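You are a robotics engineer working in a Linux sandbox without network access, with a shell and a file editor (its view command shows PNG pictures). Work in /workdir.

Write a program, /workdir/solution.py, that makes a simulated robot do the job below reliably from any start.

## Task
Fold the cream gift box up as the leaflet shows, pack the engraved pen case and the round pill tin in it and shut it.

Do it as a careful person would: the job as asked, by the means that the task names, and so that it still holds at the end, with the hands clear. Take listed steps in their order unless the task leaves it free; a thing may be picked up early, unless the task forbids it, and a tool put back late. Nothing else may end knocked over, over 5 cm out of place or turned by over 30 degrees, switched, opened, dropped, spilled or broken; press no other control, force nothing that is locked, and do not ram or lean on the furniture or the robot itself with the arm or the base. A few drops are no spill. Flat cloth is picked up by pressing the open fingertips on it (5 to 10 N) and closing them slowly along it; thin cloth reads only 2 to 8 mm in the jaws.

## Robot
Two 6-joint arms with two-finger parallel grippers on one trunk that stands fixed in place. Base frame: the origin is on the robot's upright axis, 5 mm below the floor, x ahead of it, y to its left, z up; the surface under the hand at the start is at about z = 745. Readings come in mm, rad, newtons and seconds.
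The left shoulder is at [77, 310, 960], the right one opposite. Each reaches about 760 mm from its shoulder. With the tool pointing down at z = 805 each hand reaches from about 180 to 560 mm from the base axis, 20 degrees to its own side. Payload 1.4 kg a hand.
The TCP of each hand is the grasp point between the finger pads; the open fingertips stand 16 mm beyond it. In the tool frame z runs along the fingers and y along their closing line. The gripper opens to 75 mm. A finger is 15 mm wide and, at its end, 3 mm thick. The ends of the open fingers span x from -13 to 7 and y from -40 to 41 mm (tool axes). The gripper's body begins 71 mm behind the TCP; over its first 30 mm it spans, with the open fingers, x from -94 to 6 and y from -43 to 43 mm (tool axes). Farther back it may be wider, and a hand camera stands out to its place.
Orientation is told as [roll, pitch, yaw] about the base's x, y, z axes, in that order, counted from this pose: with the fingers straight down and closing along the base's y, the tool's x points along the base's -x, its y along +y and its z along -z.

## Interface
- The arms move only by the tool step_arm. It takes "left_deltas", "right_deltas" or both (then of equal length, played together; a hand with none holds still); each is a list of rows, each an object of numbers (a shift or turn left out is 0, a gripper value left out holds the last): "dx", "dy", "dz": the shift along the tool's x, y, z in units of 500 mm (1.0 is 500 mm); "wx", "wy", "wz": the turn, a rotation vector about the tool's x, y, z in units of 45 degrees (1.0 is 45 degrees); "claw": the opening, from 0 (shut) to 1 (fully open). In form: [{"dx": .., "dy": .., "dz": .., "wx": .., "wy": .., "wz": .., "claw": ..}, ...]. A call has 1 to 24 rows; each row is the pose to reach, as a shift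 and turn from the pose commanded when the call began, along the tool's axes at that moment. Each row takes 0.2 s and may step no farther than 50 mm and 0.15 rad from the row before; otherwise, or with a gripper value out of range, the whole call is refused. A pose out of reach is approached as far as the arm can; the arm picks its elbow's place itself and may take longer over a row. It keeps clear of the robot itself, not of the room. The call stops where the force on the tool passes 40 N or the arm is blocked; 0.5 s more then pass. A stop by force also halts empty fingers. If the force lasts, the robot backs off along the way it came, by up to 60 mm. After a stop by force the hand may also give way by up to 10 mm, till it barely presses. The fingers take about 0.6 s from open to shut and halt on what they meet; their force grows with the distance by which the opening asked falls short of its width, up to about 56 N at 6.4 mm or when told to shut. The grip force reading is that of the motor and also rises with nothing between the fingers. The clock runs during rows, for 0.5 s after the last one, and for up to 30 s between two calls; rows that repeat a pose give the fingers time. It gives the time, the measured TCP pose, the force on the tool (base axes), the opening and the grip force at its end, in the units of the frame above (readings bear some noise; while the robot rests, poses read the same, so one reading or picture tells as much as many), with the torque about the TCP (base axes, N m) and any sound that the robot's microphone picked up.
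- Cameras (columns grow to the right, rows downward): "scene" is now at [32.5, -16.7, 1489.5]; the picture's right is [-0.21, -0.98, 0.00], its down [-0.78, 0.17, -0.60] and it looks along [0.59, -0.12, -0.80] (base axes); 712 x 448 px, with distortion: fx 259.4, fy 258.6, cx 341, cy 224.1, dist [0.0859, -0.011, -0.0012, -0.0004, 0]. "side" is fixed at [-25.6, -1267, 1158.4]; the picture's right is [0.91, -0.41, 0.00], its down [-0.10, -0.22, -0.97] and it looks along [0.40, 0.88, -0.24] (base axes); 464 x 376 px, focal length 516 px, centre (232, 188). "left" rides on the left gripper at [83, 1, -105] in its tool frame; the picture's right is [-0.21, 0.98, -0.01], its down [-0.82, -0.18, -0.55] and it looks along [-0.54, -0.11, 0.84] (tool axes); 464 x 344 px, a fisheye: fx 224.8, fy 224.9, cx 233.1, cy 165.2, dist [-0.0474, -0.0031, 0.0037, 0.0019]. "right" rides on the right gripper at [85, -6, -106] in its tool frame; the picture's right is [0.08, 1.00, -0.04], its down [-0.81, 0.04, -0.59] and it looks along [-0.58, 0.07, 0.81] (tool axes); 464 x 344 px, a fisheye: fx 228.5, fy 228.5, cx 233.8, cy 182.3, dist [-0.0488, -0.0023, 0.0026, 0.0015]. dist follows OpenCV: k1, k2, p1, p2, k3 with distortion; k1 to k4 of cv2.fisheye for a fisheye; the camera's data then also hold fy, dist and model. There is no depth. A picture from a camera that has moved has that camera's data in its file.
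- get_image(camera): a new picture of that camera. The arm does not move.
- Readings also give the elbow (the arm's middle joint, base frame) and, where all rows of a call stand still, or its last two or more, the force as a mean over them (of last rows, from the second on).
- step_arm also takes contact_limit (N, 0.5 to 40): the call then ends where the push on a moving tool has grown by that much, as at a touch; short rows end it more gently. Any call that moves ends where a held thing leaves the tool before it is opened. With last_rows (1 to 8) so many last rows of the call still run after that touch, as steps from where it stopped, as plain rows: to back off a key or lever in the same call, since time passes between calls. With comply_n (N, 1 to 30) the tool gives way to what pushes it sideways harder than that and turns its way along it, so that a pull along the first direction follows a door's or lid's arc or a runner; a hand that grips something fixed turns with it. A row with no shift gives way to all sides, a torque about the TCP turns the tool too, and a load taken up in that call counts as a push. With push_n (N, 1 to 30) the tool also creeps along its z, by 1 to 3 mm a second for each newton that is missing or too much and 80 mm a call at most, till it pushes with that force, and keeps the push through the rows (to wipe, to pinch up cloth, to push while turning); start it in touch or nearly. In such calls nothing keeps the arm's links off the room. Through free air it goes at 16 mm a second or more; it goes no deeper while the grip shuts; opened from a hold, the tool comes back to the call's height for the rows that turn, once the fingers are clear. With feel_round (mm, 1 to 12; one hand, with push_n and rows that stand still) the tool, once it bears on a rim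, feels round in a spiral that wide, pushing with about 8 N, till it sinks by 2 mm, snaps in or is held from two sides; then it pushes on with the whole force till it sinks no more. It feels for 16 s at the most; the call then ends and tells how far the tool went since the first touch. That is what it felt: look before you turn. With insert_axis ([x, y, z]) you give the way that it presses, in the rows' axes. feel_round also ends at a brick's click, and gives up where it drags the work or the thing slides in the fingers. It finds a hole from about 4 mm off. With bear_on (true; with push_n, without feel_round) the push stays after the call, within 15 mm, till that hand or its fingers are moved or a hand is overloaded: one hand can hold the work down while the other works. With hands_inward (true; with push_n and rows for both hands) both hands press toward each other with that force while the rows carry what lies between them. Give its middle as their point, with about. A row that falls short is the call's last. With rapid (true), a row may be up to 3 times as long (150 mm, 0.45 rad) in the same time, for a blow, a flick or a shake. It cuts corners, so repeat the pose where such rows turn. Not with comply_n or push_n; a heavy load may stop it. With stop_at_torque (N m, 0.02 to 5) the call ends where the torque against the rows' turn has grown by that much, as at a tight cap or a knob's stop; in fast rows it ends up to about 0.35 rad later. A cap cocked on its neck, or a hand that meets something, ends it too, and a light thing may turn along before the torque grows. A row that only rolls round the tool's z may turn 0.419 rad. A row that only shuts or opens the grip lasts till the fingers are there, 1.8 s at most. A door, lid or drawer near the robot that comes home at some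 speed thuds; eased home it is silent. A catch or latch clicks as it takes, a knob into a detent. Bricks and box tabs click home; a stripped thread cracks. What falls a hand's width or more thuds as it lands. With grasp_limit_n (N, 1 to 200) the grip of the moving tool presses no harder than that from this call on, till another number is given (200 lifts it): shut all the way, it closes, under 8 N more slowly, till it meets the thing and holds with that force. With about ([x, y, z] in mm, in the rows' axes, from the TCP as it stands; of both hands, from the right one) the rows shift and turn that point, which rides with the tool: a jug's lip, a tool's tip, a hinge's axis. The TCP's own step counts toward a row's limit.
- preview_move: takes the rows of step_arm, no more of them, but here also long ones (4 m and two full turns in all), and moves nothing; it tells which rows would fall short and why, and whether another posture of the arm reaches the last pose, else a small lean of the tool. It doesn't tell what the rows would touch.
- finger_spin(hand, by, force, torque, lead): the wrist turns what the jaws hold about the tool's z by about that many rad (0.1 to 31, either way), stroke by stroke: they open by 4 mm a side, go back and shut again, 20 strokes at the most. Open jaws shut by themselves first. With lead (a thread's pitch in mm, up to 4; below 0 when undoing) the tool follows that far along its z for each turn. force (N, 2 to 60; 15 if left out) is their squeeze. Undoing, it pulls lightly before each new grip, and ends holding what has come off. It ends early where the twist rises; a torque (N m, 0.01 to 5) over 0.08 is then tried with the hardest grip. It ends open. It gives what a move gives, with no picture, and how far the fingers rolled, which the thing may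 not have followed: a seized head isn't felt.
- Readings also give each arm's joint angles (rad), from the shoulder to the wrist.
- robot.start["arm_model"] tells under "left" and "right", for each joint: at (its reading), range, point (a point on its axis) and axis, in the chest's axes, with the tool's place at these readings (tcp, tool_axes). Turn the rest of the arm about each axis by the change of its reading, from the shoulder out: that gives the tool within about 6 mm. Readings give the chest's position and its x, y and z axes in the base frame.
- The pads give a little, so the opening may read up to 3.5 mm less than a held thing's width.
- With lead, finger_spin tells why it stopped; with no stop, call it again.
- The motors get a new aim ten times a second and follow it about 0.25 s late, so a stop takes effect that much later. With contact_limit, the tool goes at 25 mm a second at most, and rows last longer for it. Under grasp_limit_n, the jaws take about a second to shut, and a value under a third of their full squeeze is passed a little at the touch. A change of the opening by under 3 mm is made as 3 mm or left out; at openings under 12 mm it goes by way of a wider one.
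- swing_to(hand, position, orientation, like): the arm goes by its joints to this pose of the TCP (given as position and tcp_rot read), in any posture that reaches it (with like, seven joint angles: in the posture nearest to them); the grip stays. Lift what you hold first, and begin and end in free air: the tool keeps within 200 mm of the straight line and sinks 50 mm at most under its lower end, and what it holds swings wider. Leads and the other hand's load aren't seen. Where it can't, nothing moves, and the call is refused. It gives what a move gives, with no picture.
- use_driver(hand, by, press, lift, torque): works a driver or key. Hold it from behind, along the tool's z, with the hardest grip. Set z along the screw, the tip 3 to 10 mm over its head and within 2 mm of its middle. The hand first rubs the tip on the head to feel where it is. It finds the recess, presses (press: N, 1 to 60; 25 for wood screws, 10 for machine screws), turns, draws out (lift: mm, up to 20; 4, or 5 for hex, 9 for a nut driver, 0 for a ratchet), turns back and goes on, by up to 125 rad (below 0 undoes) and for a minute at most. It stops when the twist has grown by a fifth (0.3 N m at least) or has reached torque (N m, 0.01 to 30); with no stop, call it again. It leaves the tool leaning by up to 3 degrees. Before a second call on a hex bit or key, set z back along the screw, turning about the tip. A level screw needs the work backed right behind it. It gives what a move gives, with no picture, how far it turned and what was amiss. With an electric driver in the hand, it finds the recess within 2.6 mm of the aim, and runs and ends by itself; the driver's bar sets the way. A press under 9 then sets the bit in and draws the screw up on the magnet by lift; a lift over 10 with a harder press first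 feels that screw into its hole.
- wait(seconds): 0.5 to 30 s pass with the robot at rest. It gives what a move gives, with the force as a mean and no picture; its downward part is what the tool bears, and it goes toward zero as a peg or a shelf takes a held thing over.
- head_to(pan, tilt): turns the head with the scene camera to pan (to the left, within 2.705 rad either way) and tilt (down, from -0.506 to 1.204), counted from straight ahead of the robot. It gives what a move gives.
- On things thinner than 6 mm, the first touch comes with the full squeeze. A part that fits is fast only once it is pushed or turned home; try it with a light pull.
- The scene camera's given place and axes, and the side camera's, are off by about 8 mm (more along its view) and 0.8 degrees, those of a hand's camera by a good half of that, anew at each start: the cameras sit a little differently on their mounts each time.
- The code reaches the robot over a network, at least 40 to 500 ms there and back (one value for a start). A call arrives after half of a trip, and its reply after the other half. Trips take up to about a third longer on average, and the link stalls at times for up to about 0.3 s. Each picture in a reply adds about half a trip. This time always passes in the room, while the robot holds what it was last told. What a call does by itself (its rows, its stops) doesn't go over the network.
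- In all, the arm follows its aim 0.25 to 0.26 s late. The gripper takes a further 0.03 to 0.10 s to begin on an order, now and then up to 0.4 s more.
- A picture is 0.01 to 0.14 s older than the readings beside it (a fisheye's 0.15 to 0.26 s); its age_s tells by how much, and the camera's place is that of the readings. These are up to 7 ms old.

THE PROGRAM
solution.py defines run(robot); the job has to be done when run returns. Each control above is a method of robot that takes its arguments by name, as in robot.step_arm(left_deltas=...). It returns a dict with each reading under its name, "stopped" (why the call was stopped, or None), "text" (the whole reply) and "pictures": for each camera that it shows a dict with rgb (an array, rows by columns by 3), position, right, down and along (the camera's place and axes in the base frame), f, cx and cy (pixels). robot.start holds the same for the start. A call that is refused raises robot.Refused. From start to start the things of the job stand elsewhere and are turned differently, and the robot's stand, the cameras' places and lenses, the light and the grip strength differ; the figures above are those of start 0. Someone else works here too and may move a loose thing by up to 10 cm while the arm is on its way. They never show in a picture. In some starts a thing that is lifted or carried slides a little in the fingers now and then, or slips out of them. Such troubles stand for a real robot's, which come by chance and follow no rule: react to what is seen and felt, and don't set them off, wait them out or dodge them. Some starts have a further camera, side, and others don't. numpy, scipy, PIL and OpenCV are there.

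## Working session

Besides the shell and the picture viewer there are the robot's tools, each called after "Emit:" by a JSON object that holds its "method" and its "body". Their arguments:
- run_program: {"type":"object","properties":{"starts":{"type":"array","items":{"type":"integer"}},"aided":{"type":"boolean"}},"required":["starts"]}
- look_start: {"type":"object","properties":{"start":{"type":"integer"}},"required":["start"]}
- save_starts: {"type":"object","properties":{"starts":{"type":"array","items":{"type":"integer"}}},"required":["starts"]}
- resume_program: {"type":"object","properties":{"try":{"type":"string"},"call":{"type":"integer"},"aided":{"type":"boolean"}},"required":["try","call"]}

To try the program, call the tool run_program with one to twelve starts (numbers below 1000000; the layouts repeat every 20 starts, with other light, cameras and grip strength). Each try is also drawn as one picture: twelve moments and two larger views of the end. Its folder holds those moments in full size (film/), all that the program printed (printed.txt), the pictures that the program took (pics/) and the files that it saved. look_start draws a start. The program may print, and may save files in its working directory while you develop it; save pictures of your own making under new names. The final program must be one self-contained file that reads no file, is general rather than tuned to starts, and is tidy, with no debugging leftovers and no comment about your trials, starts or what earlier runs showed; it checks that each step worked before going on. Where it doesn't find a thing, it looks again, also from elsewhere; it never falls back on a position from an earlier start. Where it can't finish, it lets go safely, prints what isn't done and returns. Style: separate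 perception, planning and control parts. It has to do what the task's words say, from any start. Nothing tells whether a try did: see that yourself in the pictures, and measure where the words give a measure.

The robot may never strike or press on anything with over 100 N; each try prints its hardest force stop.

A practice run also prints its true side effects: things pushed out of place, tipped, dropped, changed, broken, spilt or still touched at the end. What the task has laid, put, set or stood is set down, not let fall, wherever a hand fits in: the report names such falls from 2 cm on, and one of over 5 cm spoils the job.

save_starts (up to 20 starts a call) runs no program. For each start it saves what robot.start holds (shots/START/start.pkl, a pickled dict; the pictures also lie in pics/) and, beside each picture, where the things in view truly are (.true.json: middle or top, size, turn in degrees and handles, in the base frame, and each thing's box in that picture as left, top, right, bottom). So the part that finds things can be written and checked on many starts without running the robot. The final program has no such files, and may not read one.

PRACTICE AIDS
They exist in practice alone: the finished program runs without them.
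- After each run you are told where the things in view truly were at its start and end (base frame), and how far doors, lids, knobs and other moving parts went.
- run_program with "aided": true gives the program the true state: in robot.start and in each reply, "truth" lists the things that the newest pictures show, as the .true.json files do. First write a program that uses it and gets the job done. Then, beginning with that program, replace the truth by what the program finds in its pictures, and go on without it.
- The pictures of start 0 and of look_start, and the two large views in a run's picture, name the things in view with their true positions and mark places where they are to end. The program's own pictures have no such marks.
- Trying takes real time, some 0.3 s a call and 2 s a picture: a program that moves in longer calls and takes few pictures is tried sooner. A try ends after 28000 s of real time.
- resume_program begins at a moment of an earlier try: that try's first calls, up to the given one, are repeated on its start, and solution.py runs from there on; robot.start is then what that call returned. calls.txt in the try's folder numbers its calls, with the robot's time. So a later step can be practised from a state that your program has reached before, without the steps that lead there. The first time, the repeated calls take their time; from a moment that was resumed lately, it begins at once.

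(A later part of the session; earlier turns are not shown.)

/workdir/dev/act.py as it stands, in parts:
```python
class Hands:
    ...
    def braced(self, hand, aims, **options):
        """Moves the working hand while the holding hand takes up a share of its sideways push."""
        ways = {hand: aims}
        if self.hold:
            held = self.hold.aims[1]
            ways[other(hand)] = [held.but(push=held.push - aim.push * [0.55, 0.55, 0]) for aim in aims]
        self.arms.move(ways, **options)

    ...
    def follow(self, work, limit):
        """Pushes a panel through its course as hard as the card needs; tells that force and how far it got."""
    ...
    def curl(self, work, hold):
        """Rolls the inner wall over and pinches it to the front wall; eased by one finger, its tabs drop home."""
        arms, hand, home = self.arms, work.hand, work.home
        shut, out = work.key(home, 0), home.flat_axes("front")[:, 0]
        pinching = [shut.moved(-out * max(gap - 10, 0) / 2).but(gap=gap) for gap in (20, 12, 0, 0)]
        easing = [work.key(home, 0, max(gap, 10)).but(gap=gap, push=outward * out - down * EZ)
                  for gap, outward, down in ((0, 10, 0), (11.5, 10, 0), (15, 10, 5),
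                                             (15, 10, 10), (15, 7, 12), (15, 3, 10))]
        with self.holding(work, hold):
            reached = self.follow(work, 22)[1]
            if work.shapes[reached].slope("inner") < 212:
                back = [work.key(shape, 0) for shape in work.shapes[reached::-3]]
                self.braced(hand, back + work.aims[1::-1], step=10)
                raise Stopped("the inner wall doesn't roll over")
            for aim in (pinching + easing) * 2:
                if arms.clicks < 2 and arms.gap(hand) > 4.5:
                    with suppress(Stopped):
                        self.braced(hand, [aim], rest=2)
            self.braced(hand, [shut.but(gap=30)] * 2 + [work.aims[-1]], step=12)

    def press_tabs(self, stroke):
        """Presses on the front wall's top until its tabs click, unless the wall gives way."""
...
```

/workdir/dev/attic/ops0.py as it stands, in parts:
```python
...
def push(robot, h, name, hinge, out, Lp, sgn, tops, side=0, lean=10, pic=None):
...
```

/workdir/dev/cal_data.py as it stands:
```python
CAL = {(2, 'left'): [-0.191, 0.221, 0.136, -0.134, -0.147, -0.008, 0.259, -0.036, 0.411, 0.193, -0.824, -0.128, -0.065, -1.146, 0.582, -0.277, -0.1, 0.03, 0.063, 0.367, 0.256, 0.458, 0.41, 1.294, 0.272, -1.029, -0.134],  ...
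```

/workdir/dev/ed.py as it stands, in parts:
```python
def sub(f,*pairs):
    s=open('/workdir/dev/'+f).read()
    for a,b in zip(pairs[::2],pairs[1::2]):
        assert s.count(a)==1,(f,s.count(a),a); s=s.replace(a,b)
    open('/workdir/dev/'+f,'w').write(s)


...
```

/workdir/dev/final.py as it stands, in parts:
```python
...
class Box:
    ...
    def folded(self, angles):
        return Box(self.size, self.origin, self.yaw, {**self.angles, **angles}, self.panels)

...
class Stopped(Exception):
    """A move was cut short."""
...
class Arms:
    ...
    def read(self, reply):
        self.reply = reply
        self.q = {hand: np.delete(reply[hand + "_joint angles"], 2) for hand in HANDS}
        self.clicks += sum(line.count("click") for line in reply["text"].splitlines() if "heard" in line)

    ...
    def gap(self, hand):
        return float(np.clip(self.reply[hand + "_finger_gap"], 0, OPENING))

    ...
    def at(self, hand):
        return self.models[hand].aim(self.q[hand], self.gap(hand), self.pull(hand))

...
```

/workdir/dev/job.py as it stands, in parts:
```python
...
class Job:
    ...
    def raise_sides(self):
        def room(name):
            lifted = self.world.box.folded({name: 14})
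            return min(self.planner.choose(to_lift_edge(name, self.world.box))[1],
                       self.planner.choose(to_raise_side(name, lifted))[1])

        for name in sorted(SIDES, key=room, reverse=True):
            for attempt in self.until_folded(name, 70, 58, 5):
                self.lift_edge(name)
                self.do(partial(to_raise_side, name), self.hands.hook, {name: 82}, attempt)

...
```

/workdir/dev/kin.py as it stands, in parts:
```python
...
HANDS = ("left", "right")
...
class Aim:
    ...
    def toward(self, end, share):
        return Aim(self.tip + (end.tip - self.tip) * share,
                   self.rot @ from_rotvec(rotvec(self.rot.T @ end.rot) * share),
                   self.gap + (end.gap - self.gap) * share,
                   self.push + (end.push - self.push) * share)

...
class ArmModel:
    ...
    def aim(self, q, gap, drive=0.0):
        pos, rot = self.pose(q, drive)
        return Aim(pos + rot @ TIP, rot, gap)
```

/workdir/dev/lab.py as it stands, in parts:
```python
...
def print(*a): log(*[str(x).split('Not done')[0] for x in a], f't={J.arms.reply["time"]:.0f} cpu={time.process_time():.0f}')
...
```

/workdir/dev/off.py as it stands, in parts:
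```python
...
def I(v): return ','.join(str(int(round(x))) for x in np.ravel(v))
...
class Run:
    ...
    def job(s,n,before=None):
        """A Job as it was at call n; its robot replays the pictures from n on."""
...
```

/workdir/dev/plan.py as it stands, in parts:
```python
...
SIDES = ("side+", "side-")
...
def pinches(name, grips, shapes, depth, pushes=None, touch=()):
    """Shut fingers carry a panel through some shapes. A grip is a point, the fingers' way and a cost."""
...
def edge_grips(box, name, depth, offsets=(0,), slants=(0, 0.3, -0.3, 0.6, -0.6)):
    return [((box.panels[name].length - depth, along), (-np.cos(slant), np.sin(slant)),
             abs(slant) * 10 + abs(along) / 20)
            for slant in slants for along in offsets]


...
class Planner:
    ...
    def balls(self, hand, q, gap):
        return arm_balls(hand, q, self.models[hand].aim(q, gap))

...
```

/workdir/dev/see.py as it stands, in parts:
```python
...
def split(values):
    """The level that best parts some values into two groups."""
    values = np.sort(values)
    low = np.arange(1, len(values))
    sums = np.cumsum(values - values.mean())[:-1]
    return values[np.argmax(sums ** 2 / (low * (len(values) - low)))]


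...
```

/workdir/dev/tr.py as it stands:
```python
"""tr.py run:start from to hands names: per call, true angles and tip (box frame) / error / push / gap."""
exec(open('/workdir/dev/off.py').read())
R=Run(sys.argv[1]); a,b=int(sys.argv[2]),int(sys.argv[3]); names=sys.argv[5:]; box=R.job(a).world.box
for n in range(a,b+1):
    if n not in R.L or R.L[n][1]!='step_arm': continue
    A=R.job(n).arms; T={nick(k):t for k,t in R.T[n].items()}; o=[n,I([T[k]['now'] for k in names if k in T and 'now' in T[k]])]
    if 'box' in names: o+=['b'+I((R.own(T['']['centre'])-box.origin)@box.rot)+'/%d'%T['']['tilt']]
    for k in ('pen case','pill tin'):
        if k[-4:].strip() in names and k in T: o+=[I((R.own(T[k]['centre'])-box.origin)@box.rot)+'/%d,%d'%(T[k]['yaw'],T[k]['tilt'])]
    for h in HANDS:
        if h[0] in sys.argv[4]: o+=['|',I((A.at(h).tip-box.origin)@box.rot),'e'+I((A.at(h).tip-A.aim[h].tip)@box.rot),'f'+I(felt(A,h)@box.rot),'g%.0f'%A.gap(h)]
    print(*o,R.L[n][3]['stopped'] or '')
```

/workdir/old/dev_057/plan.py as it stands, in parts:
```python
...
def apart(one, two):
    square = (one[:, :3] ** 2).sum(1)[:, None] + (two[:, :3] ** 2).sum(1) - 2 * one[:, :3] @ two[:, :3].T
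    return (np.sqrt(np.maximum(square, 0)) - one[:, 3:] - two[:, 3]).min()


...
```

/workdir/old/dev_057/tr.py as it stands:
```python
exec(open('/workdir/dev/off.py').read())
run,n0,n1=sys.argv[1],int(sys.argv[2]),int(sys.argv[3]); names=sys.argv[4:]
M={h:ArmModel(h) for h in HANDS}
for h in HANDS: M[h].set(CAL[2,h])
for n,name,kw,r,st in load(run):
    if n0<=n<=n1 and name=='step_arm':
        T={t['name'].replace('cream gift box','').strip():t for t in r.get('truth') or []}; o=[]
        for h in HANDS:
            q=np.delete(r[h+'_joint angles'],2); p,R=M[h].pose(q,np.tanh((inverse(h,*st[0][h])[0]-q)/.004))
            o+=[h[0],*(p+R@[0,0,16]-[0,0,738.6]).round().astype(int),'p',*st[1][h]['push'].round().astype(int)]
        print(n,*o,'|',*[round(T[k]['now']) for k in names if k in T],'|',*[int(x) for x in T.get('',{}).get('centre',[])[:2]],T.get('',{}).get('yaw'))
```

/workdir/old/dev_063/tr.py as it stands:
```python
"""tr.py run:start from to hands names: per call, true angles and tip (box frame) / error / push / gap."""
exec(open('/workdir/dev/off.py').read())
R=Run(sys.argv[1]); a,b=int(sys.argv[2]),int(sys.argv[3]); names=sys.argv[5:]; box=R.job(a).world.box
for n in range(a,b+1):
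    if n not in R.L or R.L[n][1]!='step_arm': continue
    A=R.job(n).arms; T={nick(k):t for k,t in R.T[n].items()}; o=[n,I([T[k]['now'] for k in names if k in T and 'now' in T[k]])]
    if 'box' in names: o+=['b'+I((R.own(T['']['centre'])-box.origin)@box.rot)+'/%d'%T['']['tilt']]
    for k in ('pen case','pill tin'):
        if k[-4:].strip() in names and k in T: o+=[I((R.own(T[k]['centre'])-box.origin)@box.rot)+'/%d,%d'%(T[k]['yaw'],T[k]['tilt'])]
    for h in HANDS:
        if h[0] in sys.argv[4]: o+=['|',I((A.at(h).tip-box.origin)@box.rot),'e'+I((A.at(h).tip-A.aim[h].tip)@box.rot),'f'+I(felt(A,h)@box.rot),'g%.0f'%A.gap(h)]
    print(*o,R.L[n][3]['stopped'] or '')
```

```bash
cd /workdir/dev && python tr.py 082:4514 417 442 l front top inner fe+ fe- s+ s- be+ be- 2>&1 | cut -c1-220; cat off.py | head -80 | cut -c1-200 | grep -n "nick\|def " ; grep -n "turn\|raise_side" /workdir/runs/082_start4514/out.txt 2>/dev/null | head; ls /workdir
```

```text
417 34,56,8,88,88,83,77,88,88 | -1,155,102 e-1,0,-1 f0,0,0 g21 
418 37,56,8,88,88,83,77,88,88 | -1,140,60 e-1,-1,0 f0,0,0 g21 
419 48,60,10,88,88,83,77,88,88 | -2,130,54 e-2,-2,0 f0,-1,-1 g40 
420 51,75,13,88,88,83,77,88,88 | -2,121,46 e-2,-2,2 f0,-1,-1 g53 
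421 59,80,15,88,90,83,77,88,88 | -2,106,46 e-2,-4,3 f0,-1,-1 g41 
422 67,73,14,88,88,83,77,88,88 | -1,97,52 e-1,1,0 f0,-2,-1 g44 
423 74,69,13,88,94,83,77,88,88 | -1,90,53 e-1,4,-2 f0,-3,-1 g47 
424 81,66,13,89,101,83,78,88,88 | -1,84,52 e-1,4,-2 f0,-3,-2 g47 
425 91,65,16,101,115,85,82,88,88 | 0,76,50 e0,0,2 f0,-3,-4 g44 
426 91,66,21,101,115,85,84,88,88 | -1,75,46 e-1,0,6 f1,-4,-7 g44 
427 91,69,23,101,116,86,86,88,88 | 0,76,42 e0,0,8 f2,-6,-9 g45 
428 91,74,21,102,116,88,89,88,88 | -1,75,40 e-1,-1,8 f1,-5,-8 g45 
429 91,75,23,102,116,88,91,88,88 | -1,76,37 e-1,-1,8 f2,-6,-11 g45 
430 91,77,24,101,116,89,92,88,88 | -1,76,36 e-1,-1,9 f2,-8,-18 g43 
431 91,77,24,101,116,89,92,88,88 | 0,76,37 e0,-1,11 f2,-8,-20 g43 
432 91,77,24,101,115,89,92,88,88 | -1,76,36 e-1,-1,10 f2,-8,-21 g43 
433 91,77,24,101,115,89,92,88,88 | 0,76,36 e0,-1,11 f2,-8,-23 g43 
434 91,77,25,101,114,89,92,88,88 | -1,76,36 e-1,-1,10 f2,-9,-26 g43 
435 91,76,26,101,114,89,92,88,88 | -1,76,36 e-1,-1,11 f3,-10,-30 g42 
436 91,75,28,101,112,89,92,88,88 | -1,76,35 e-1,-1,11 f2,-10,-31 g42 
437 91,74,31,101,112,89,92,88,88 | -2,77,33 e-2,-1,8 f2,-10,-31 g42 
438 91,70,38,101,110,89,92,88,88 | -2,77,31 e-2,-1,10 f2,-9,-32 g41 
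439 91,50,73,98,104,88,92,88,88 | -1,77,26 e-1,-2,5 f1,-8,-28 g40 
440 91,40,95,95,99,88,92,88,88 | -1,79,22 e-1,-3,6 f2,-7,-29 g33 
441 85,32,101,89,89,87,87,88,88 | -9,78,1 e-9,-5,-13 f-1,-4,-14 g38 
442 85,32,102,89,89,88,88,88,88 | -8,80,3 e-8,-7,-11 f0,3,6 g37 
6:def nick(k): return k.replace('ront ear', 'e').replace('ack ear', 'e').replace('side', 's').replace('wing', 'w')
7:def I(v): return ','.join(str(int(round(x))) for x in np.ravel(v))
8:def items(f):
14:    def __init__(s,name):
23:    def pal(s):
30:    def state(s,n): return s.S[max([k for k in s.S if k<=n] or [min(s.S)])]
31:    def job(s,n,before=None):
36:            def get_image(r,camera): return run.L[min(k for k,e in run.L.items() if k>=r.k and e[1]=='get_image' and e[2]['camera']==camera)][3]
37:            def head_to(r,**k): pass
38:            def wait(r,**k): return r.start
44:    def own(s,c):
46:    def truebox(s,n):
49:def felt(A,h):
52:def overlay(pic,boxes,centre,S=3,w=340,h=200,things=()):
59:def sheet(ims,cols):
63:def why(P,ss,n=3):
70:def crop(v,c,mark=None,things=()):
8:[turn:fe+>389,12,-3] -> s-=81~78 #259
9:turn:fe+ l25/25 -> fe+=88^156 #279
10:turn:fe- l25/25 -> s-=85~77 fe-=88^156 #299
11:turn:be+ r13/25 -> be+=88^156 #318
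12:turn:be- l9/25 -> be-=88^156 #339
dev
old
pics
runs
shots
solution.py
start0
```

```bash
cd /workdir/dev && cat > /tmp/ears.py <<'E'
exec(open('/workdir/dev/off.py').read())
import glob,os
for run in sys.argv[1:]:
  for d in sorted(glob.glob(f'/workdir/runs/{run}_start*')):
    name=run+':'+d.split('start')[-1]
    R=Run(name); txt=open(R.dir+'/out.txt').read().split('\n')
    i=[k for k,l in enumerate(txt) if l.startswith('curl_inner')]
    if not i: continue
    a=int(txt[i[0]-1].split('#')[-1]); b=int(txt[i[0]].split('#')[-1])
    rows=[(n,R.T[n]) for n in range(a,b) if n in R.L and R.L[n][1]=='step_arm' and 'front' in R.T[n]]
    up=[(n,T) for n,T in rows if T['front']['now']>86]
    sl=lambda T:T['front']['now']+T['top']['now']+T['inner']['now']
    pre=[(n,T) for n,T in up if sl(T)<225]
    fz=max(abs(R.L[n][3][h+'_ft_force'][2]) for n,T in pre for h in HANDS) if pre else 0
    print(name,txt[i[0]].split()[1],'sides',I([R.T[a][k]['now'] for k in('side+','side-')]),'ears',I([R.T[a][k]['now'] for k in('front ear+','front ear-')]),'max',I([max(T[k]['now'] for n,T in rows) for k in('front ear+','front ear-')]),'top at up',I([up[0][1][k]['now'] for k in ('top','inner')]),'calls<225',len(pre))
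E
python /tmp/ears.py 081 082
```

```text
081:21 l23/21 sides 84,85 ears 89,89 max 98,97 top at up 69,15 calls<225 5
081:24 l11/12 sides 83,85 ears 86,90 max 98,96 top at up 60,16 calls<225 5
081:26 l18/16 sides 81,86 ears 84,89 max 105,96 top at up 60,22 calls<225 4
081:28 l15/17 sides 80,83 ears 89,89 max 109,99 top at up 62,23 calls<225 6
081:30 l19/15 sides 83,85 ears 85,88 max 101,97 top at up 60,22 calls<225 4
081:31 l20/24 sides 81,85 ears 88,89 max 106,97 top at up 66,22 calls<225 5
081:33 l19/11 sides 82,85 ears 88,89 max 102,99 top at up 61,13 calls<225 6
081:35 l12/12 sides 82,86 ears 87,89 max 107,97 top at up 66,15 calls<225 6
081:36 l18/16 sides 85,85 ears 87,88 max 98,98 top at up 67,14 calls<225 5
081:38 l21/17 sides 83,84 ears 84,88 max 104,98 top at up 64,21 calls<225 5
082:1007 l12/12 sides 82,85 ears 87,88 max 102,103 top at up 59,14 calls<225 8
082:10205 l12/15 sides 80,85 ears 80,89 max 112,104 top at up 60,21 calls<225 10
082:2309 l11/12 sides 83,85 ears 88,89 max 99,97 top at up 64,18 calls<225 5
082:3412 l18/19 sides 83,86 ears 89,89 max 98,95 top at up 59,20 calls<225 4
082:4514 l21/22 sides 83,77 ears 88,88 max 102,116 top at up 65,16 calls<225 15
082:5619 l20/14 sides 84,82 ears 86,90 max 100,108 top at up 66,17 calls<225 6
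082:6717 r23/17 sides 83,83 ears 89,83 max 103,108 top at up 67,14 calls<225 9
082:7800 l12/11 sides 81,87 ears 88,89 max 104,95 top at up 62,12 calls<225 7
082:8902 l21/22 sides 82,84 ears 89,89 max 105,98 top at up 65,18 calls<225 6
082:9103 l10/9 sides 85,85 ears 86,89 max 98,97 top at up 65,15 calls<225 6
```

```bash
cd /workdir/dev && python tr.py 082:4514 259 299 l s+ fe+ s- fe- box 2>&1 | cut -c1-220; sed -n '/^def pinches/,/^def scoops/p' plan.py; sed -n '/^def to_turn_ear/,/^def to_raise_front/p' plan.py; head -8 /workdir/runs/082_start4514/out.txt
```

```text
260 83,-1,81,-8 b0,-1,1/0 | -11,400,378 e0,-1,2 f0,0,-1 g24 
262 83,-1,81,-8 b0,-1,1/0 | -11,400,378 e0,-1,2 f0,0,-1 g24 
263 83,-1,81,-8 b0,-1,1/0 | 115,173,86 e5,10,15 f0,0,0 g28 
264 83,-1,81,-8 b0,-1,1/0 | 112,162,71 e3,0,0 f0,0,-1 g28 
265 83,-1,81,-8 b0,-1,1/0 | 106,149,25 e0,1,-1 f0,0,0 g28 
266 83,-1,81,-8 b0,-1,1/0 | 106,149,25 e0,1,-1 f0,0,0 g28 
267 85,0,81,-8 b0,-1,1/0 | 106,147,25 e0,-1,-1 f0,0,0 g2 
268 87,49,81,-8 b0,-1,1/0 | 64,129,27 e2,1,-1 f0,0,1 g2 
269 87,104,81,-8 b0,-1,1/0 | 52,79,28 e1,1,-1 f0,0,0 g2 
270 87,156,81,-8 b0,-1,1/0 | 83,43,26 e0,3,-1 f0,0,0 g2 
271 87,156,81,-8 b0,-1,1/0 | 83,43,26 e-1,3,-1 f0,0,0 g2 
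272 87,92,81,-8 b0,-1,1/0 | 50,90,27 e1,0,-2 f0,0,1 g2 
273 83,88,81,-8 b0,-1,1/0 | 38,90,75 e0,0,1 f0,0,-1 g24 
274 83,88,81,-8 b0,-1,1/0 | -9,400,378 e2,-1,1 f0,0,0 g24 
276 83,88,81,-8 b0,-1,1/0 | -11,400,379 e0,0,3 f0,0,-1 g24 
277 83,88,81,-8 b0,-1,1/0 | -11,400,379 e0,0,3 f0,0,-1 g24 
280 83,88,81,-8 b0,-1,1/0 | -11,400,379 e0,0,3 f0,0,-1 g24 
282 83,88,81,-8 b0,-1,1/0 | -11,400,379 e0,0,3 f0,0,-1 g24 
283 83,88,81,-8 b0,-1,1/0 | -30,208,164 e90,53,93 f0,0,-1 g28 
284 83,88,81,-8 b0,-1,1/0 | -120,156,73 e0,0,3 f1,-1,-2 g28 
285 83,88,81,-8 b0,-1,1/0 | -111,151,23 e-1,2,-3 f0,-1,-3 g28 
286 83,88,81,-8 b0,-1,1/0 | -111,151,23 e-2,2,-3 f0,-1,-3 g28 
287 83,88,78,-1 b0,-1,1/0 | -110,151,23 e0,2,-3 f0,0,-1 g2 
288 83,88,87,50 b0,-1,1/0 | -61,130,28 e1,1,-1 f0,0,0 g2 
289 83,88,87,105 b0,-1,1/0 | -50,79,29 e1,1,0 f0,0,0 g2 
290 83,88,87,156 b0,-1,1/0 | -82,41,26 e1,1,-1 f0,0,1 g2 
291 83,88,87,156 b0,-1,1/0 | -82,41,25 e1,1,-2 f0,0,1 g2 
292 83,88,87,92 b0,-1,1/0 | -47,92,28 e1,1,-2 f0,0,0 g2 
293 83,88,85,88 b0,-1,1/0 | -44,90,75 e0,0,-1 f0,0,0 g24 
294 83,88,85,88 b0,-1,1/0 | -13,404,378 e-2,4,2 f1,0,-1 g24 
296 83,88,85,88 b0,-1,1/0 | -13,403,379 e-1,3,3 f1,0,-1 g24 
297 83,88,85,88 b0,-1,1/0 | -13,403,379 e-1,3,3 f1,0,-1 g24 
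def pinches(name, grips, shapes, depth, pushes=None, touch=()):
    """Shut fingers carry a panel through some shapes. A grip is a point, the fingers' way and a cost."""
    pushes = pushes or [np.zeros(3)] * len(shapes)
    for hand, sign, (point, way, cost) in product(HANDS, (1, -1), grips):
        def key(shape, gap, back=0.0, push=(0, 0, 0), point=point, local=pointing([*way, 0], sign * EZ)):
            origin, axes = shape.frame(name)
            return Aim(origin + axes @ ([*point, 0] - local[:, 2] * back), axes @ local, gap, push)

        keys = [(key(shapes[0], 28, depth + 25), shapes[0]), (key(shapes[0], 28), shapes[0])]
        keys += [(key(shape, CARD, 0, push), shape) for shape, push in zip(shapes[1:], pushes[1:])]
        keys += [(key(shapes[-1], 24, depth + 25), shapes[-1])]
        yield Stroke(hand, keys, (name, shapes[0].panels[name].parent, *touch), cost,
                     key=key, shapes=shapes, pushes=pushes, along=point[1], entry=[keys[1][0]] * 2)


def edge_grips(box, name, depth, offsets=(0,), slants=(0, 0.3, -0.3, 0.6, -0.6)):
    return [((box.panels[name].length - depth, along), (-np.cos(slant), np.sin(slant)),
             abs(slant) * 10 + abs(along) / 20)
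            for slant in slants for along in offsets]


def scoops(box, name, shapes, pushes):
def to_turn_ear(name, most, box):
    panel = box.panels[name]
    up = panel.axes[0, 1] * np.sign(panel.hinge[0])
    point = panel.length - 9, up * ((panel.outline[:, 1] * up).max() - 22)
    grips = [(point, (-np.sin(slant), -up * np.cos(slant)), abs(slant - 0.3) * 10) for slant in (0, 0.15, 0.3, 0.5)]
    shapes = [box] + [box.folded({panel.parent: 87, name: a}) for a in (max(50, box.angles[name]), 105, most, 92)]
    spots = [("lid", box.panels["lid"].length / 2, 0, 0), ("inner", box.size[2] / 2, 0, 0)]
    return pinches(name, grips, shapes, 22), holds([box], spots, 10)


def to_raise_front(box):
0.71 0.49 STOP#70(out of reach) STOP#71(out of reach) STOP#72(out of reach) cal [208.  190.6  48.1] [338.7 -71.9 739.3] -7 7685777798988998983958879587 #116 see case [ 4. -3.] see tin [-1.  4.] 
lift:s+ r22 -> s+=15^36 #137
[rais:s+>drag328,-32,-12] -> #150
rais:s+ r25/25 -> s+=83^141 #183
[lift:s->391,-31,-9] -> #195
lift:s- r24 -> s-=15^37 #213
rais:s- l16/25 -> s-=85^144~81 fe-=-8^0~0 be-=-8~0 #246
[turn:fe+>389,12,-3] -> s-=81~78 #259
```

```bash
cd /workdir/dev && sed -n 9,20p /workdir/runs/082_start4514/out.txt | cut -c1-200; python tr.py 082:4514 339 412 l s+ s- | awk '{print $1,$2}' | uniq -f1 | tr '\n' ' '
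```

```text
turn:fe+ l25/25 -> fe+=88^156 #279
turn:fe- l25/25 -> s-=85~77 fe-=88^156 #299
turn:be+ r13/25 -> be+=88^156 #318
turn:be- l9/25 -> be-=88^156 #339
lift:inner l15 -> inner=8^24 #356
raise_front l23/18 -> front=43^87 #381
[crease_top>375,60,0] -> s-=77 #394
crease_top l14/25 -> front=34^43 top=56^102 #412
curl_inner l21/22 -> front=32^91~38 top=12^80~30 inner=117~12 lid=10~0 flap=11~0 s+=92~3 be+=87~-16 w+=0~79 s-=92~1 be-=87~-40 w-=0~47 poserr[265.1  94.7] at 705,478,-34 misfit[26.8  5.6] #469
[crease_top>none] Stopped because there is no room for the hands.  t=1062 cpu=69
340 83,85 387 83,78 388 83,77 
```

```bash
cd /workdir/dev && python tr.py 082:4514 382 392 lr s+ s- box; sed -n '/^def to_carry/,/^def to_lift/p' plan.py | head -50; grep -n "def \|^class" plan.py | cut -c1-110 | tr '\n' ';'
```

```text
382 83,85 b1,0,1/0 | -52,40,121 e67,40,48 f0,0,0 g28 | 41,-417,384 e0,-3,4 f1,0,-2 g0 
383 83,85 b1,0,1/0 | -121,0,72 e-1,0,-1 f0,0,1 g28 | 41,-417,384 e0,-3,4 f1,0,-2 g0 
385 83,85 b1,0,1/0 | -110,0,25 e-1,0,-2 f0,0,0 g28 | 41,-417,384 e0,-3,4 f1,0,-2 g0 
386 83,85 b1,0,1/0 | -110,0,25 e-1,0,-2 f0,0,0 g28 | 41,-417,384 e0,-3,4 f1,0,-2 g0 
387 83,78 b0,0,1/0 | -109,1,25 e0,1,-2 f0,0,1 g2 | 41,-417,384 e0,-3,4 f1,0,-2 g0 
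388 83,77 b-9,21,1/0 | -118,21,26 e0,0,-1 f0,0,0 g2 | 41,-417,384 e0,-3,4 f1,0,-2 g0 
389 83,77 b-16,47,1/0 | -126,43,27 e2,0,-1 f0,0,0 g2 | 41,-417,384 e0,-3,4 f1,0,-2 g0 
390 83,77 b-16,47,1/0 | -137,41,73 e0,-1,0 f0,0,-1 g24 | 41,-417,384 e0,-3,4 f1,0,-2 g0 
391 83,77 b-16,47,1/0 | 24,315,314 e36,-85,-62 f0,0,0 g24 | 41,-417,384 e0,-3,4 f1,0,-2 g0 
392 83,77 b-16,47,1/0 | -11,398,377 e1,-2,1 f0,0,0 g24 | 40,-417,385 e-1,-3,5 f1,0,-2 g0 
def to_carry(goal, box):
    shapes = [box.toward(goal, share) for share in (0, 0.5, 1)]
    return [[stroke for name in SIDES if box.angles[name] > 55
             for stroke in pinches(name, edge_grips(box, name, 22, (0, 35, -35)), shapes, 22)]]


def to_drag(goal, box):
    shapes = [box.toward(goal, share) for share in (0, 0.5, 1)]
    return (drags(shapes, [("base", x, box.size[1] / 2 - 35, abs(x) / 20) for x in (0, 50, -50)]),
            drags(shapes, [("lid", box.size[1] / 2, y, abs(y) / 20) for y in (0, 50, -50)]))


def to_move_thing(name, thing, goal, box):
    """A thing is taken across its width, lifted just over what is in its way and set down."""
    way = np.linspace(thing.centre, goal.centre, 30)
    near = np.linalg.norm(box.balls[:, None, :2] - way[:, :2], axis=-1).min(1) < thing.size[0] / 2 + 15
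    level = max(box.balls[near, 2].max(initial=0), thing.centre[2]) + 20
    spins = product(range(0, 360, 30), range(0, 360, 45)) if thing.round else product((0, 180), (0, 180))
    for hand, (first, last), lean in product(HANDS, spins, (0, 15, -15, 30, -30, 45, -45)):
        def stroke(seen, hand=hand, first=first, last=last, lean=lean):
            low, grip = EZ * (3 + 9 * abs(np.sin(np.radians(lean)))), tilt(EY, lean) @ TOOL_DOWN
            yaw = seen.yaw + np.pi * np.round((thing.yaw - seen.yaw) / np.pi)
            take = Aim(seen.centre + low, turn(EZ, yaw) @ tilt(EZ, first) @ grip, min(thing.size[1] + 26, OPENING))
            put = Aim(goal.centre + low, goal.rot @ tilt(EZ, last) @ grip, thing.size[1] + 12)
            lifted, over = (aim.but(tip=[*aim.tip[:2], level + low[2]], gap=thing.size[1]) for aim in (take, put))
            aims = [take.moved(70 * EZ), take, lifted, lifted.toward(over, 0.5), over, put, put.moved(70 * EZ)]
            return Stroke(hand, [(aim, box) for aim in aims], (name, *box.lying), abs(lean) / 2.5 + take.angle_to(put),
                          goal=goal, redrawn=stroke)

        if np.cos(thing.yaw - goal.yaw + np.radians(first - last)) > -0.8:
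            yield stroke(thing)


def to_put_in(name, thing, box):
    """The part of packing that depends on the box's place: the hand on the thing's side reaches in."""
    hand, goal = "left" if thing.centre[1] > 0 else "right", seat(name, box)
    return [[stroke for stroke in to_move_thing(name, goal, goal, box) if stroke.hand == hand]]


def seat(name, box):
    """Where a thing is to lie in the box."""
    along = box.size[1] * (0.16 if THINGS[name].round else -0.22)
    return THINGS[name].placed(box.point("base", [0, along, CARD / 2]), box.yaw)


def in_the_way(thing, box, taken):
    return apart(thing.balls, taken) < np.clip(apart(thing.balls, box.balls), 8, 18) and not packed(thing, box)


def packed(thing, box):
13:class Stroke:;16:    def __init__(self, hand, keys, touch=(), cost=0.0, **details):;23:def drags(shapes, spots):;26:        def key(shape, push=0.0, name=name, spot=(x, y, CARD / 2), rot=tilt(EZ, spin) @ tilt(EY, lean) @ TO;34:def holds(shapes, spots, force, first=None):;42:        def key(shape, push=0.0, name=name, spot=(x, y, 0), rot=rot):;50:def rolls(box, name):;59:        def pose(angle, lift, span, gap, force=0.0, place=place, grip=pointing(-EZ, sign * EX)):;71:def bearing(box, name, along, face, depth):;78:def course(box, name, stations):;88:def hooks(shapes, name, offsets):;96:        def key(shape, force, along=along, sign=sign, lean=lean, rot=rot):;108:def curls(shapes):;114:        def key(shape, force, gap=None, sign=sign, cant=cant, steepest=steepest):;134:def presses(box):;143:def pinches(name, grips, shapes, depth, pushes=None, touch=()):;147:        def key(shape, gap, back=0.0, push=(0, 0, 0), point=point, local=pointing([*way, 0], sign * EZ)):;158:def edge_grips(box, name, depth, offsets=(0,), slants=(0, 0.3, -0.3, 0.6, -0.6)):;164:def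 scoops(box, name, shapes, pushes):;179:def closed(box, lid, flap=None, back=90):;185:def tucking(box):;191:def closers(box):;196:        def key(shape, press=0.0, shove=0.0, radius=55.0, lean=None, off=0.0, sign=sign, cant=cant):;216:def tuckers(box):;220:        def facing(lean, sign=sign, cant=cant):;223:        def backing(force, off=0.0, rot=facing(lean)):;226:        def key(shape, force=0.0, depth=0.0, gap=radius + 14, sign=sign, facing=facing):;232:        def pressing(lid, force, gap=66, sign=sign, facing=facing):;251:def front_shapes(*rows):;255:def base_spots(*places):;259:def to_lift_edge(name, box):;263:def to_raise_side(name, box):;269:def to_turn_ear(name, most, box):;279:def to_raise_front(box):;285:def to_crease_top(box):;294:def to_curl_inner(box):;303:def to_press_tabs(box):;307:def to_raise_back(box):;313:def to_fold_on_lid(name, most, box):;321:def to_level(box):;325:def to_shut(box):;329:def to_carry(goal, box):;335:def to_drag(goal, box):;341:def to_move_thing(name, thing, goal, box):;348:        def stroke(seen, hand=hand, first=first, last=last, lean=lean):;362:def to_put_in(name, thing, box):;368:def seat(name, box):;374:def in_the_way(thing, box, taken):;378:def packed(thing, box):;392:class Places:;395:    def __init__(self, box, places):;400:    def moved(self, balls, which=slice(None)):;404:    def box_at(self, index):;408:def leeway(q, spare):;414:class Planner:;419:    def __init__(self, models, world):;423:    def balls(self, hand, q, gap):;426:    def off_furniture(self, balls):;437:    def off_things(self, balls, touch=()):;441:    def on_table(self, balls):;447:    def off_edge(self, balls):;452:    def off_box(balls, box, touch=()):;459:    def rate(self, stroke, floor=0.0):;480:    def ranked(self, strokes, count):;490:    def choose(self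, choices, vary=0.0):;508:    def screen(self, strokes, places):;531:    def stands(self, places):;538:    def better_places(self, step):;557:    def stops(self, goal):;569:    def rearrangement(self, step, wanted):;586:    def thing_move(self, name, goals, vary):;588:        def way(start, goal):;591:        def targets():;601:    def lookouts(self):;608:    def side_view(self, hand):;617:    def spare_spots(self, name, taken):;629:    def viewpoints(self, hand, count):;648:    def route(self, hand, start, goal, gap, box, blocker):;650:        def clear(q):;655:        def free(q0, q1):;
```

```bash
cd /workdir/dev && sed -n '71,106p;255,268p;279,293p' plan.py; grep -h -o "s[+-]=[0-9]*^1[0-9][0-9][~0-9]*" /workdir/runs/08[12]_start*/out.txt | tr '\n' ' '
```

```text
def bearing(box, name, along, face, depth):
    """Where a fingertip is when the finger, whose face runs along `face`, bears on a panel's outside."""
    origin, axes = box.frame(name)
    edge = origin + axes @ [box.panels[name].length, along, -CARD / 2]
    return edge + depth * (face if face @ axes[:, 2] < 0 else -axes[:, 0])


def course(box, name, stations):
    """Shapes that lead through the stations' angles, in steps of about 2 mm at the panel's edge."""
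    shapes, edge = [box], [box.panels[name].length, 0, 0]
    for angles in stations:
        start, end = shapes[-1], shapes[-1].folded(angles)
        count = int(0.575 * np.linalg.norm(end.point(name, edge) - start.point(name, edge))) + 1
        shapes += [start.toward(end, (k + 1) / count) for k in range(count)]
    return shapes


def hooks(shapes, name, offsets):
    """One finger hooks under a lifted panel's edge and pushes it through a course."""
    box, axes = shapes[0], shapes[0].flat_axes(name)
    depth = min(box.panels[name].length / 4, box.lift(name) - 1.5)
    rest = box.folded({name: max(0.5 * shapes[-1].angles[name], box.angles[name])})
    for hand, along, sign, lean, cant in product(HANDS, offsets, (1, -1), (10, 18, 26), (0, 15, -15, 30, -30)):
        rot = axes @ tilt(EY, lean) @ tilt(EX, cant) @ pointing(-EZ, sign * EX)

        def key(shape, force, along=along, sign=sign, lean=lean, rot=rot):
            tip = bearing(shape, name, along, axes @ tilt(EY, lean) @ -EZ, depth) + EZ * 6 * abs(rot[2, 0])
            jam = np.interp(shape.slope(name), (35, 55, 75), (12 - lean / 5, 4, 0)) * (force > 0)
            return Aim(tip - rot[:, 1] * sign * 25, rot, 50, shape.frame(name)[1] @ [-jam, 0, force])

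        ready, clear = key(box, 0).moved(axes[:, 0] * 9), key(rest, 0).moved(axes[:, 0] * 5)
        keys = [(ready.moved(EZ * 35), box), (ready, box)] + [(key(s, 8), s) for s in shapes[::-len(shapes) // 3][::-1]]
        keys += [(clear, rest), (clear.moved(EZ * 45), rest)]
        yield Stroke(hand, keys, [*box.lying, name], abs(along) / 20 + abs(cant) / 10 + (26 - lean) / 2,
                     key=key, shapes=shapes)

def base_spots(*places):
    return [("base", 0, y, abs(y - places[0]) / 20) for y in places]


def to_lift_edge(name, box):
    return [rolls(box, name)]


def to_raise_side(name, box):
    shapes = course(box, name, [{name: angle} for angle in (75, 130, 154) if angle > box.angles[name]])
    spots = [("base", x * box.panels[name].axes[0, 0], y, 0) for x in (0, -30) for y in (-35, 0, 35)]
    return hooks(shapes, name, (20, -20, 50, -50)), holds([box, shapes[-1]], spots, 22)


def to_raise_front(box):
    shapes = [box.folded(angles) for angles in front_shapes((20, 5, 16), (50, 5, 14), (88, 5, 14), (48, 0, 5))]
    pushes = [force * shape.frame("front")[1][:, 2] for force, shape in zip((0, 1, 3, 0), shapes)]
    return scoops(box, "inner", shapes, pushes), holds([box, shapes[2]], base_spots(30, 0, -30), 20)


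def to_crease_top(box):
    depth = box.panels["inner"].length + 4.5
    first = box.angles["front"], max(box.angles["top"] + box.angles["inner"] - 10, 0), 4
    shapes = [box.folded(angles) for angles in front_shapes(first, (35, 45, 4), (19, 115, 4), (34, 66, 4))]
    pushes = [force * shape.frame("front")[1][:, 2] for force, shape in zip((0, -5, -7, 0), shapes)]
    return (pinches("inner", edge_grips(box, "inner", depth, (0, 20, -20), (0,)), shapes, depth, pushes, ["front"]),
            holds([box], [("back", 22, 0, 0)], 18))


s-=84^143 s+=84^142 s-=85^143~81 s+=83^140 s-=85^144~80 s+=81^138~85 s-=83^142 s+=80^137 s+=82^140 s-=84^144~80 s-=85^144~80 s+=81^137~84 s-=85^144~81 s+=81^138 s-=85^144~81 s+=81^138 s+=84^144 s-=84^144~80 s+=82^140 s-=84^142 s+=81^138 s-=85^144 s-=84^144~80 s+=80^137 s+=83^141 s-=85^144~80 s+=83^141 s-=85^144~89 s+=83^141 s-=85^144~81 s+=84^141 s-=85^142~81 s+=85^144~82 s-=82^140 s-=86^146 s+=81^138 s+=81^138~85 s-=84^142~78 s-=85^146 s+=84^143 
```

```bash
cd /workdir/dev && cat > /tmp/ears2.py <<'E'
exec(open('/workdir/dev/off.py').read())
import glob,os
for run in sys.argv[1:]:
  for d in sorted(glob.glob(f'/workdir/runs/{run}_start*')):
    name=run+':'+d.split('start')[-1]
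    R=Run(name); txt=open(R.dir+'/out.txt').read().split('\n')
    i=[k for k,l in enumerate(txt) if l.startswith('curl_inner')]
    if not i: continue
    h='left' if txt[i[0]].split()[1][0]=='l' else 'right'
    a=int(txt[i[0]-1].split('#')[-1]); b=int(txt[i[0]].split('#')[-1])
    rows=[(n,R.T[n]) for n in range(a,b) if n in R.L and R.L[n][1]=='step_arm' and 'front' in R.T[n]]
    sl=lambda T:T['front']['now']+T['top']['now']+T['inner']['now']
    up=[(n,T) for n,T in rows if T['front']['now']>86 and sl(T)<250][:14]
    print(name,'s',I([R.T[a][k]['now'] for k in('side+','side-')]),'e',I([max(T[k]['now'] for n,T in rows) for k in('front ear+','front ear-')]),' '.join('%d:%d'%(sl(T),-R.job(n).arms.aim[h].push[2]) for n,T in up))
E
python /tmp/ears2.py 082 | cut -c1-150
```

```text
082:1007 s 82,85 e 102,103 163:1 174:1 181:2 183:3 185:5 187:6 194:8 217:9 241:8
082:10205 s 80,85 e 112,104 172:2 176:3 181:4 183:5 184:7 185:9 186:10 189:12 192:14 222:15 244:13
082:2309 s 83,85 e 99,97 172:1 184:1 192:1 205:2 224:3 238:3 239:4 248:0
082:3412 s 83,86 e 98,95 169:1 188:2 203:2 224:2 235:3 240:4 247:0
082:4514 s 83,77 e 102,116 172:1 177:2 182:3 185:4 189:5 191:7 191:8 191:10 192:12 192:13 193:15 194:17 196:18 199:20
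082:5619 s 84,82 e 100,108 173:2 177:2 183:4 187:5 195:6 215:7 241:6 248:0
082:6717 s 83,83 e 103,108 170:1 176:2 180:3 181:4 183:6 186:7 188:9 192:10 200:12 235:12
082:7800 s 81,87 e 104,95 164:1 172:2 175:3 184:4 192:5 202:5 216:7 235:7 240:7
082:8902 s 82,84 e 105,98 174:2 184:2 193:3 205:4 206:4 207:6 229:8 244:8 247:0
082:9103 s 85,85 e 98,97 170:2 179:2 186:3 192:4 196:5 211:6 232:6 236:6 248:0
```

```bash
cd /workdir/dev && python - <<'E'
from ed import sub
sub('act.py','reached = self.follow(work, 22)[1]','reached = self.follow(work, 16)[1]',
'''                        self.braced(hand, [aim], rest=2)
''','''                        self.braced(hand, [aim], rest=2)
                    if arms.gap(hand) > aim.gap + 20:
                        raise Stopped("the inner wall is jammed between the fingers")
''')
sub('plan.py','(75, 130, 154)','(75, 130, 161)',
'''    shapes = [box.toward(goal, share) for share in (0, 0.5, 1)]
    return [[stroke for name in SIDES if box.angles[name] > 55
             for stroke in pinches(name, edge_grips(box, name, 22, (0, 35, -35)), shapes, 22)]]
''','''    """The box is led by a side wall, which is kept upright since it stays about as it is left."""
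    def shapes(name):
        return [box.toward(goal, share).folded({name: min(box.angles[name] + 10, 88)}) for share in (0, 0.5, 1)]

    return [[stroke for name in SIDES if box.angles[name] > 55
             for stroke in pinches(name, edge_grips(box, name, 22, (0, 35, -35)), shapes(name), 22)]]
''')
sub('job.py','self.hands.hook, {name: 82}','self.hands.hook, {name: 86}')
E
python - <<'E'
exec(open('/workdir/dev/off.py').read())
R=Run('082:8902')
for n in (306,321,336):
    t=R.L[n][3]['text']
    print(n,[l[:330] for l in t.splitlines() if 'reach' in l or 'short' in l], len(R.L[n][2].get('left_deltas',[])))
    J=R.job(n); A=J.arms
    print('  q',np.round(A.q['left'],2),'tip',I(A.at('left').tip),'rtip',I(A.at('right').tip), 'apart',round(apart(A.balls('left'),A.balls('right'))))
E
```

```text
306 ['left hand out of reach, approached as far as the arm can: row 24 (row 24: the arm would meet the other arm; short by 16.0 mm and 0.052 rad)'] 24
  q [ 0.9  0.7  1.3  1.1  1.8 -0.2] tip 340,12,859 rtip 387,-100,741 apart 50
321 ['left hand out of reach, approached as far as the arm can: row 24 (row 24: the arm would meet the other arm; short by 22.0 mm and 0.07 rad)'] 24
  q [ 0.9  0.7  1.3  1.1  1.8 -0.2] tip 344,7,861 rtip 391,-109,741 apart 51
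336 ['left hand out of reach, approached as far as the arm can: row 23 (row 23: the arm would meet the other arm; short by 6.0 mm and 0.017 rad)'] 24
  q [ 0.9  0.7  1.2  1.1  1.8 -0.2] tip 354,3,869 rtip 394,-116,741 apart 51
```

```bash
cd /workdir/dev && sed -n '/^def hand_balls/,/^class Panel/p' shape.py | head -70; sed -n '/^def holds/,/^def rolls/p;/    def rate/,/    def screen/p' plan.py; grep -n "def \|^class\|^[A-Z_]* =" shape.py | head -12
```

```text
def hand_balls(aim):
    balls = np.vstack([FINGER_BALLS, HAND_BALLS])
    balls[:FINGERS, 1] += np.sign(balls[:FINGERS, 1]) * aim.gap / 2
    balls[:, :3] = aim.pos + balls[:, :3] @ aim.rot.T
    return balls


def arm_balls(hand, q, aim):
    """The arm's shape as balls (x, y, z, radius), the fingers first."""
    points, axes = chain(hand, q)[:2]
    shoulder, elbow, cuff, wrist = points[1:5]
    knee = elbow + turn(axes[1], q[1] + q[2] - np.pi / 2) @ [0, 0, 60]
    motor = wrist + axes[4] * (55 if hand == "left" else -55)
    return np.vstack([hand_balls(aim), beads(motor, cuff, 3, 38), beads(cuff, knee, 7, 32),
                      beads(elbow, (elbow + shoulder) / 2, 3, 48)])


def apart(one, two):
    """The gap between two sets of balls; the first may be a list of such sets."""
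    square = (one[..., :3] ** 2).sum(-1)[..., None] + (two[:, :3] ** 2).sum(1) - 2 * one[..., :3] @ two[:, :3].T
    return (np.sqrt(np.maximum(square, 0)) - one[..., 3:] - two[:, 3]).min((-2, -1))


# ======================================================================================
# Models: the box and the things
# ======================================================================================

CARD = 3.2
STRIP = 2 * CARD
TABS = (0.15, 0.41)


class Panel:
def holds(shapes, spots, force, first=None):
    """Shut fingers press on a spot (panel, x, y, cost) and go with it; first is the shape before they do."""
    first = first or shapes[0]
    lying = set.intersection(*(set(shape.lying) for shape in shapes))
    for hand, (name, x, y, cost), lean, swing in product(HANDS, spots, (20, 30, 42), (0, 30, 60, -30)):
        side = 1 if hand == "left" else -1
        rot = tilt(EZ, side * swing) @ tilt(EX, -side * lean) @ TOOL_DOWN

        def key(shape, push=0.0, name=name, spot=(x, y, 0), rot=rot):
            return Aim(shape.point(name, spot) + EZ * CARD / 2, rot, 0, -push * EZ)

        away = 30 * (EZ - rot[:, 2])
        keys = [(key(first).moved(away), first)] + [(key(shape, force), shape) for shape in shapes]
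        yield Stroke(hand, keys, lying | {name}, cost + (lean > 40) * force / 2, key=key, first=first, shapes=shapes)


def rolls(box, name):
    def rate(self, stroke, floor=0.0):
        """Notes a stroke's smallest margin, unless that is under the floor."""
        hand, postures, swept = stroke.hand, [], []
        margin = ENOUGH if stroke.footprint is None else min(self.off_edge(stroke.footprint), ENOUGH)
        for aim in stroke.aims:
            q, spare = self.models[hand].joints(aim)
            postures.append([q, q + levers(hand, q, TIP) @ aim.push / JOINT_STIFFNESS] if aim.push.any() else [q])
            margin = min(margin, leeway(np.array(postures[-1]), spare).min())
            if margin < floor:
                return False
        for (aim, box), posture in zip(stroke.keys, postures):
            balls = [arm_balls(hand, posture[0], aim)] + [self.balls(hand, q, aim.gap) for q in posture[1:]]
            margin = min(margin, self.off_furniture(balls[0]), self.off_furniture(balls[-1]) + 5,
                         self.off_things(balls[0], stroke.touch), self.off_box(balls[0], box, stroke.touch),
                         self.on_table(balls[0]) if aim.push.any() else ENOUGH)
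            if margin < floor:
                return False
            swept += [b[b[:, 3] > 4] for b in balls]
        stroke.margin, stroke.balls = margin, np.vstack(swept)
        return True

    def ranked(self, strokes, count):
        best = []
        for stroke in sorted(strokes, key=lambda s: s.cost):
            floor = best[-1].margin - best[-1].cost + stroke.cost if len(best) == count else 0.0
            if floor >= ENOUGH:
                break
            if self.rate(stroke, max(floor, 0.0)):
                best = sorted(best + [stroke], key=lambda s: s.cost - s.margin)[:count]
        return best

    def choose(self, choices, vary=0.0):
        """The best stroke for each hand that a step takes, and their margin. With vary, chance has a say."""
        works, *helps = [list(strokes) for strokes in choices]
        for stroke in works:
            stroke.cost += self.chance.uniform(0, vary)
        works = self.ranked(works, 20 if helps else 1)
        if not works or not helps:
            return works, works[0].margin if works else -1
        best, score = ([], -1), -np.inf
        for work, hold in product(works, self.ranked(helps[0], 50)):
            margin, cost = min(work.margin, hold.margin), work.cost + hold.cost
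            if work.hand != hold.hand and margin - cost > score:
                cost += max(abs(np.cross(aim.tip - hold.aims[1].tip, aim.push)[2]) for aim in work.aims) / 50
                margin = min(margin, apart(work.balls, hold.balls) - 12) if margin - cost > score else 0
                if margin > 0 and margin - cost > score:
                    best, score = ([work, hold], margin), margin - cost
        return best

    def screen(self, strokes, places):
3:def beads(start, end, count, radius):
8:def finger_balls(side):
17:FINGER_BALLS = np.vstack([finger_balls(1), finger_balls(-1)])
18:FINGERS = len(FINGER_BALLS)
19:HAND_BALLS = np.vstack([beads([x, -29, -86], [x, 29, -86], 3, 19) for x in (-8, -44, -80)]
24:def hand_balls(aim):
31:def arm_balls(hand, q, aim):
41:def apart(one, two):
51:CARD = 3.2
52:STRIP = 2 * CARD
53:TABS = (0.15, 0.41)
56:class Panel:
```

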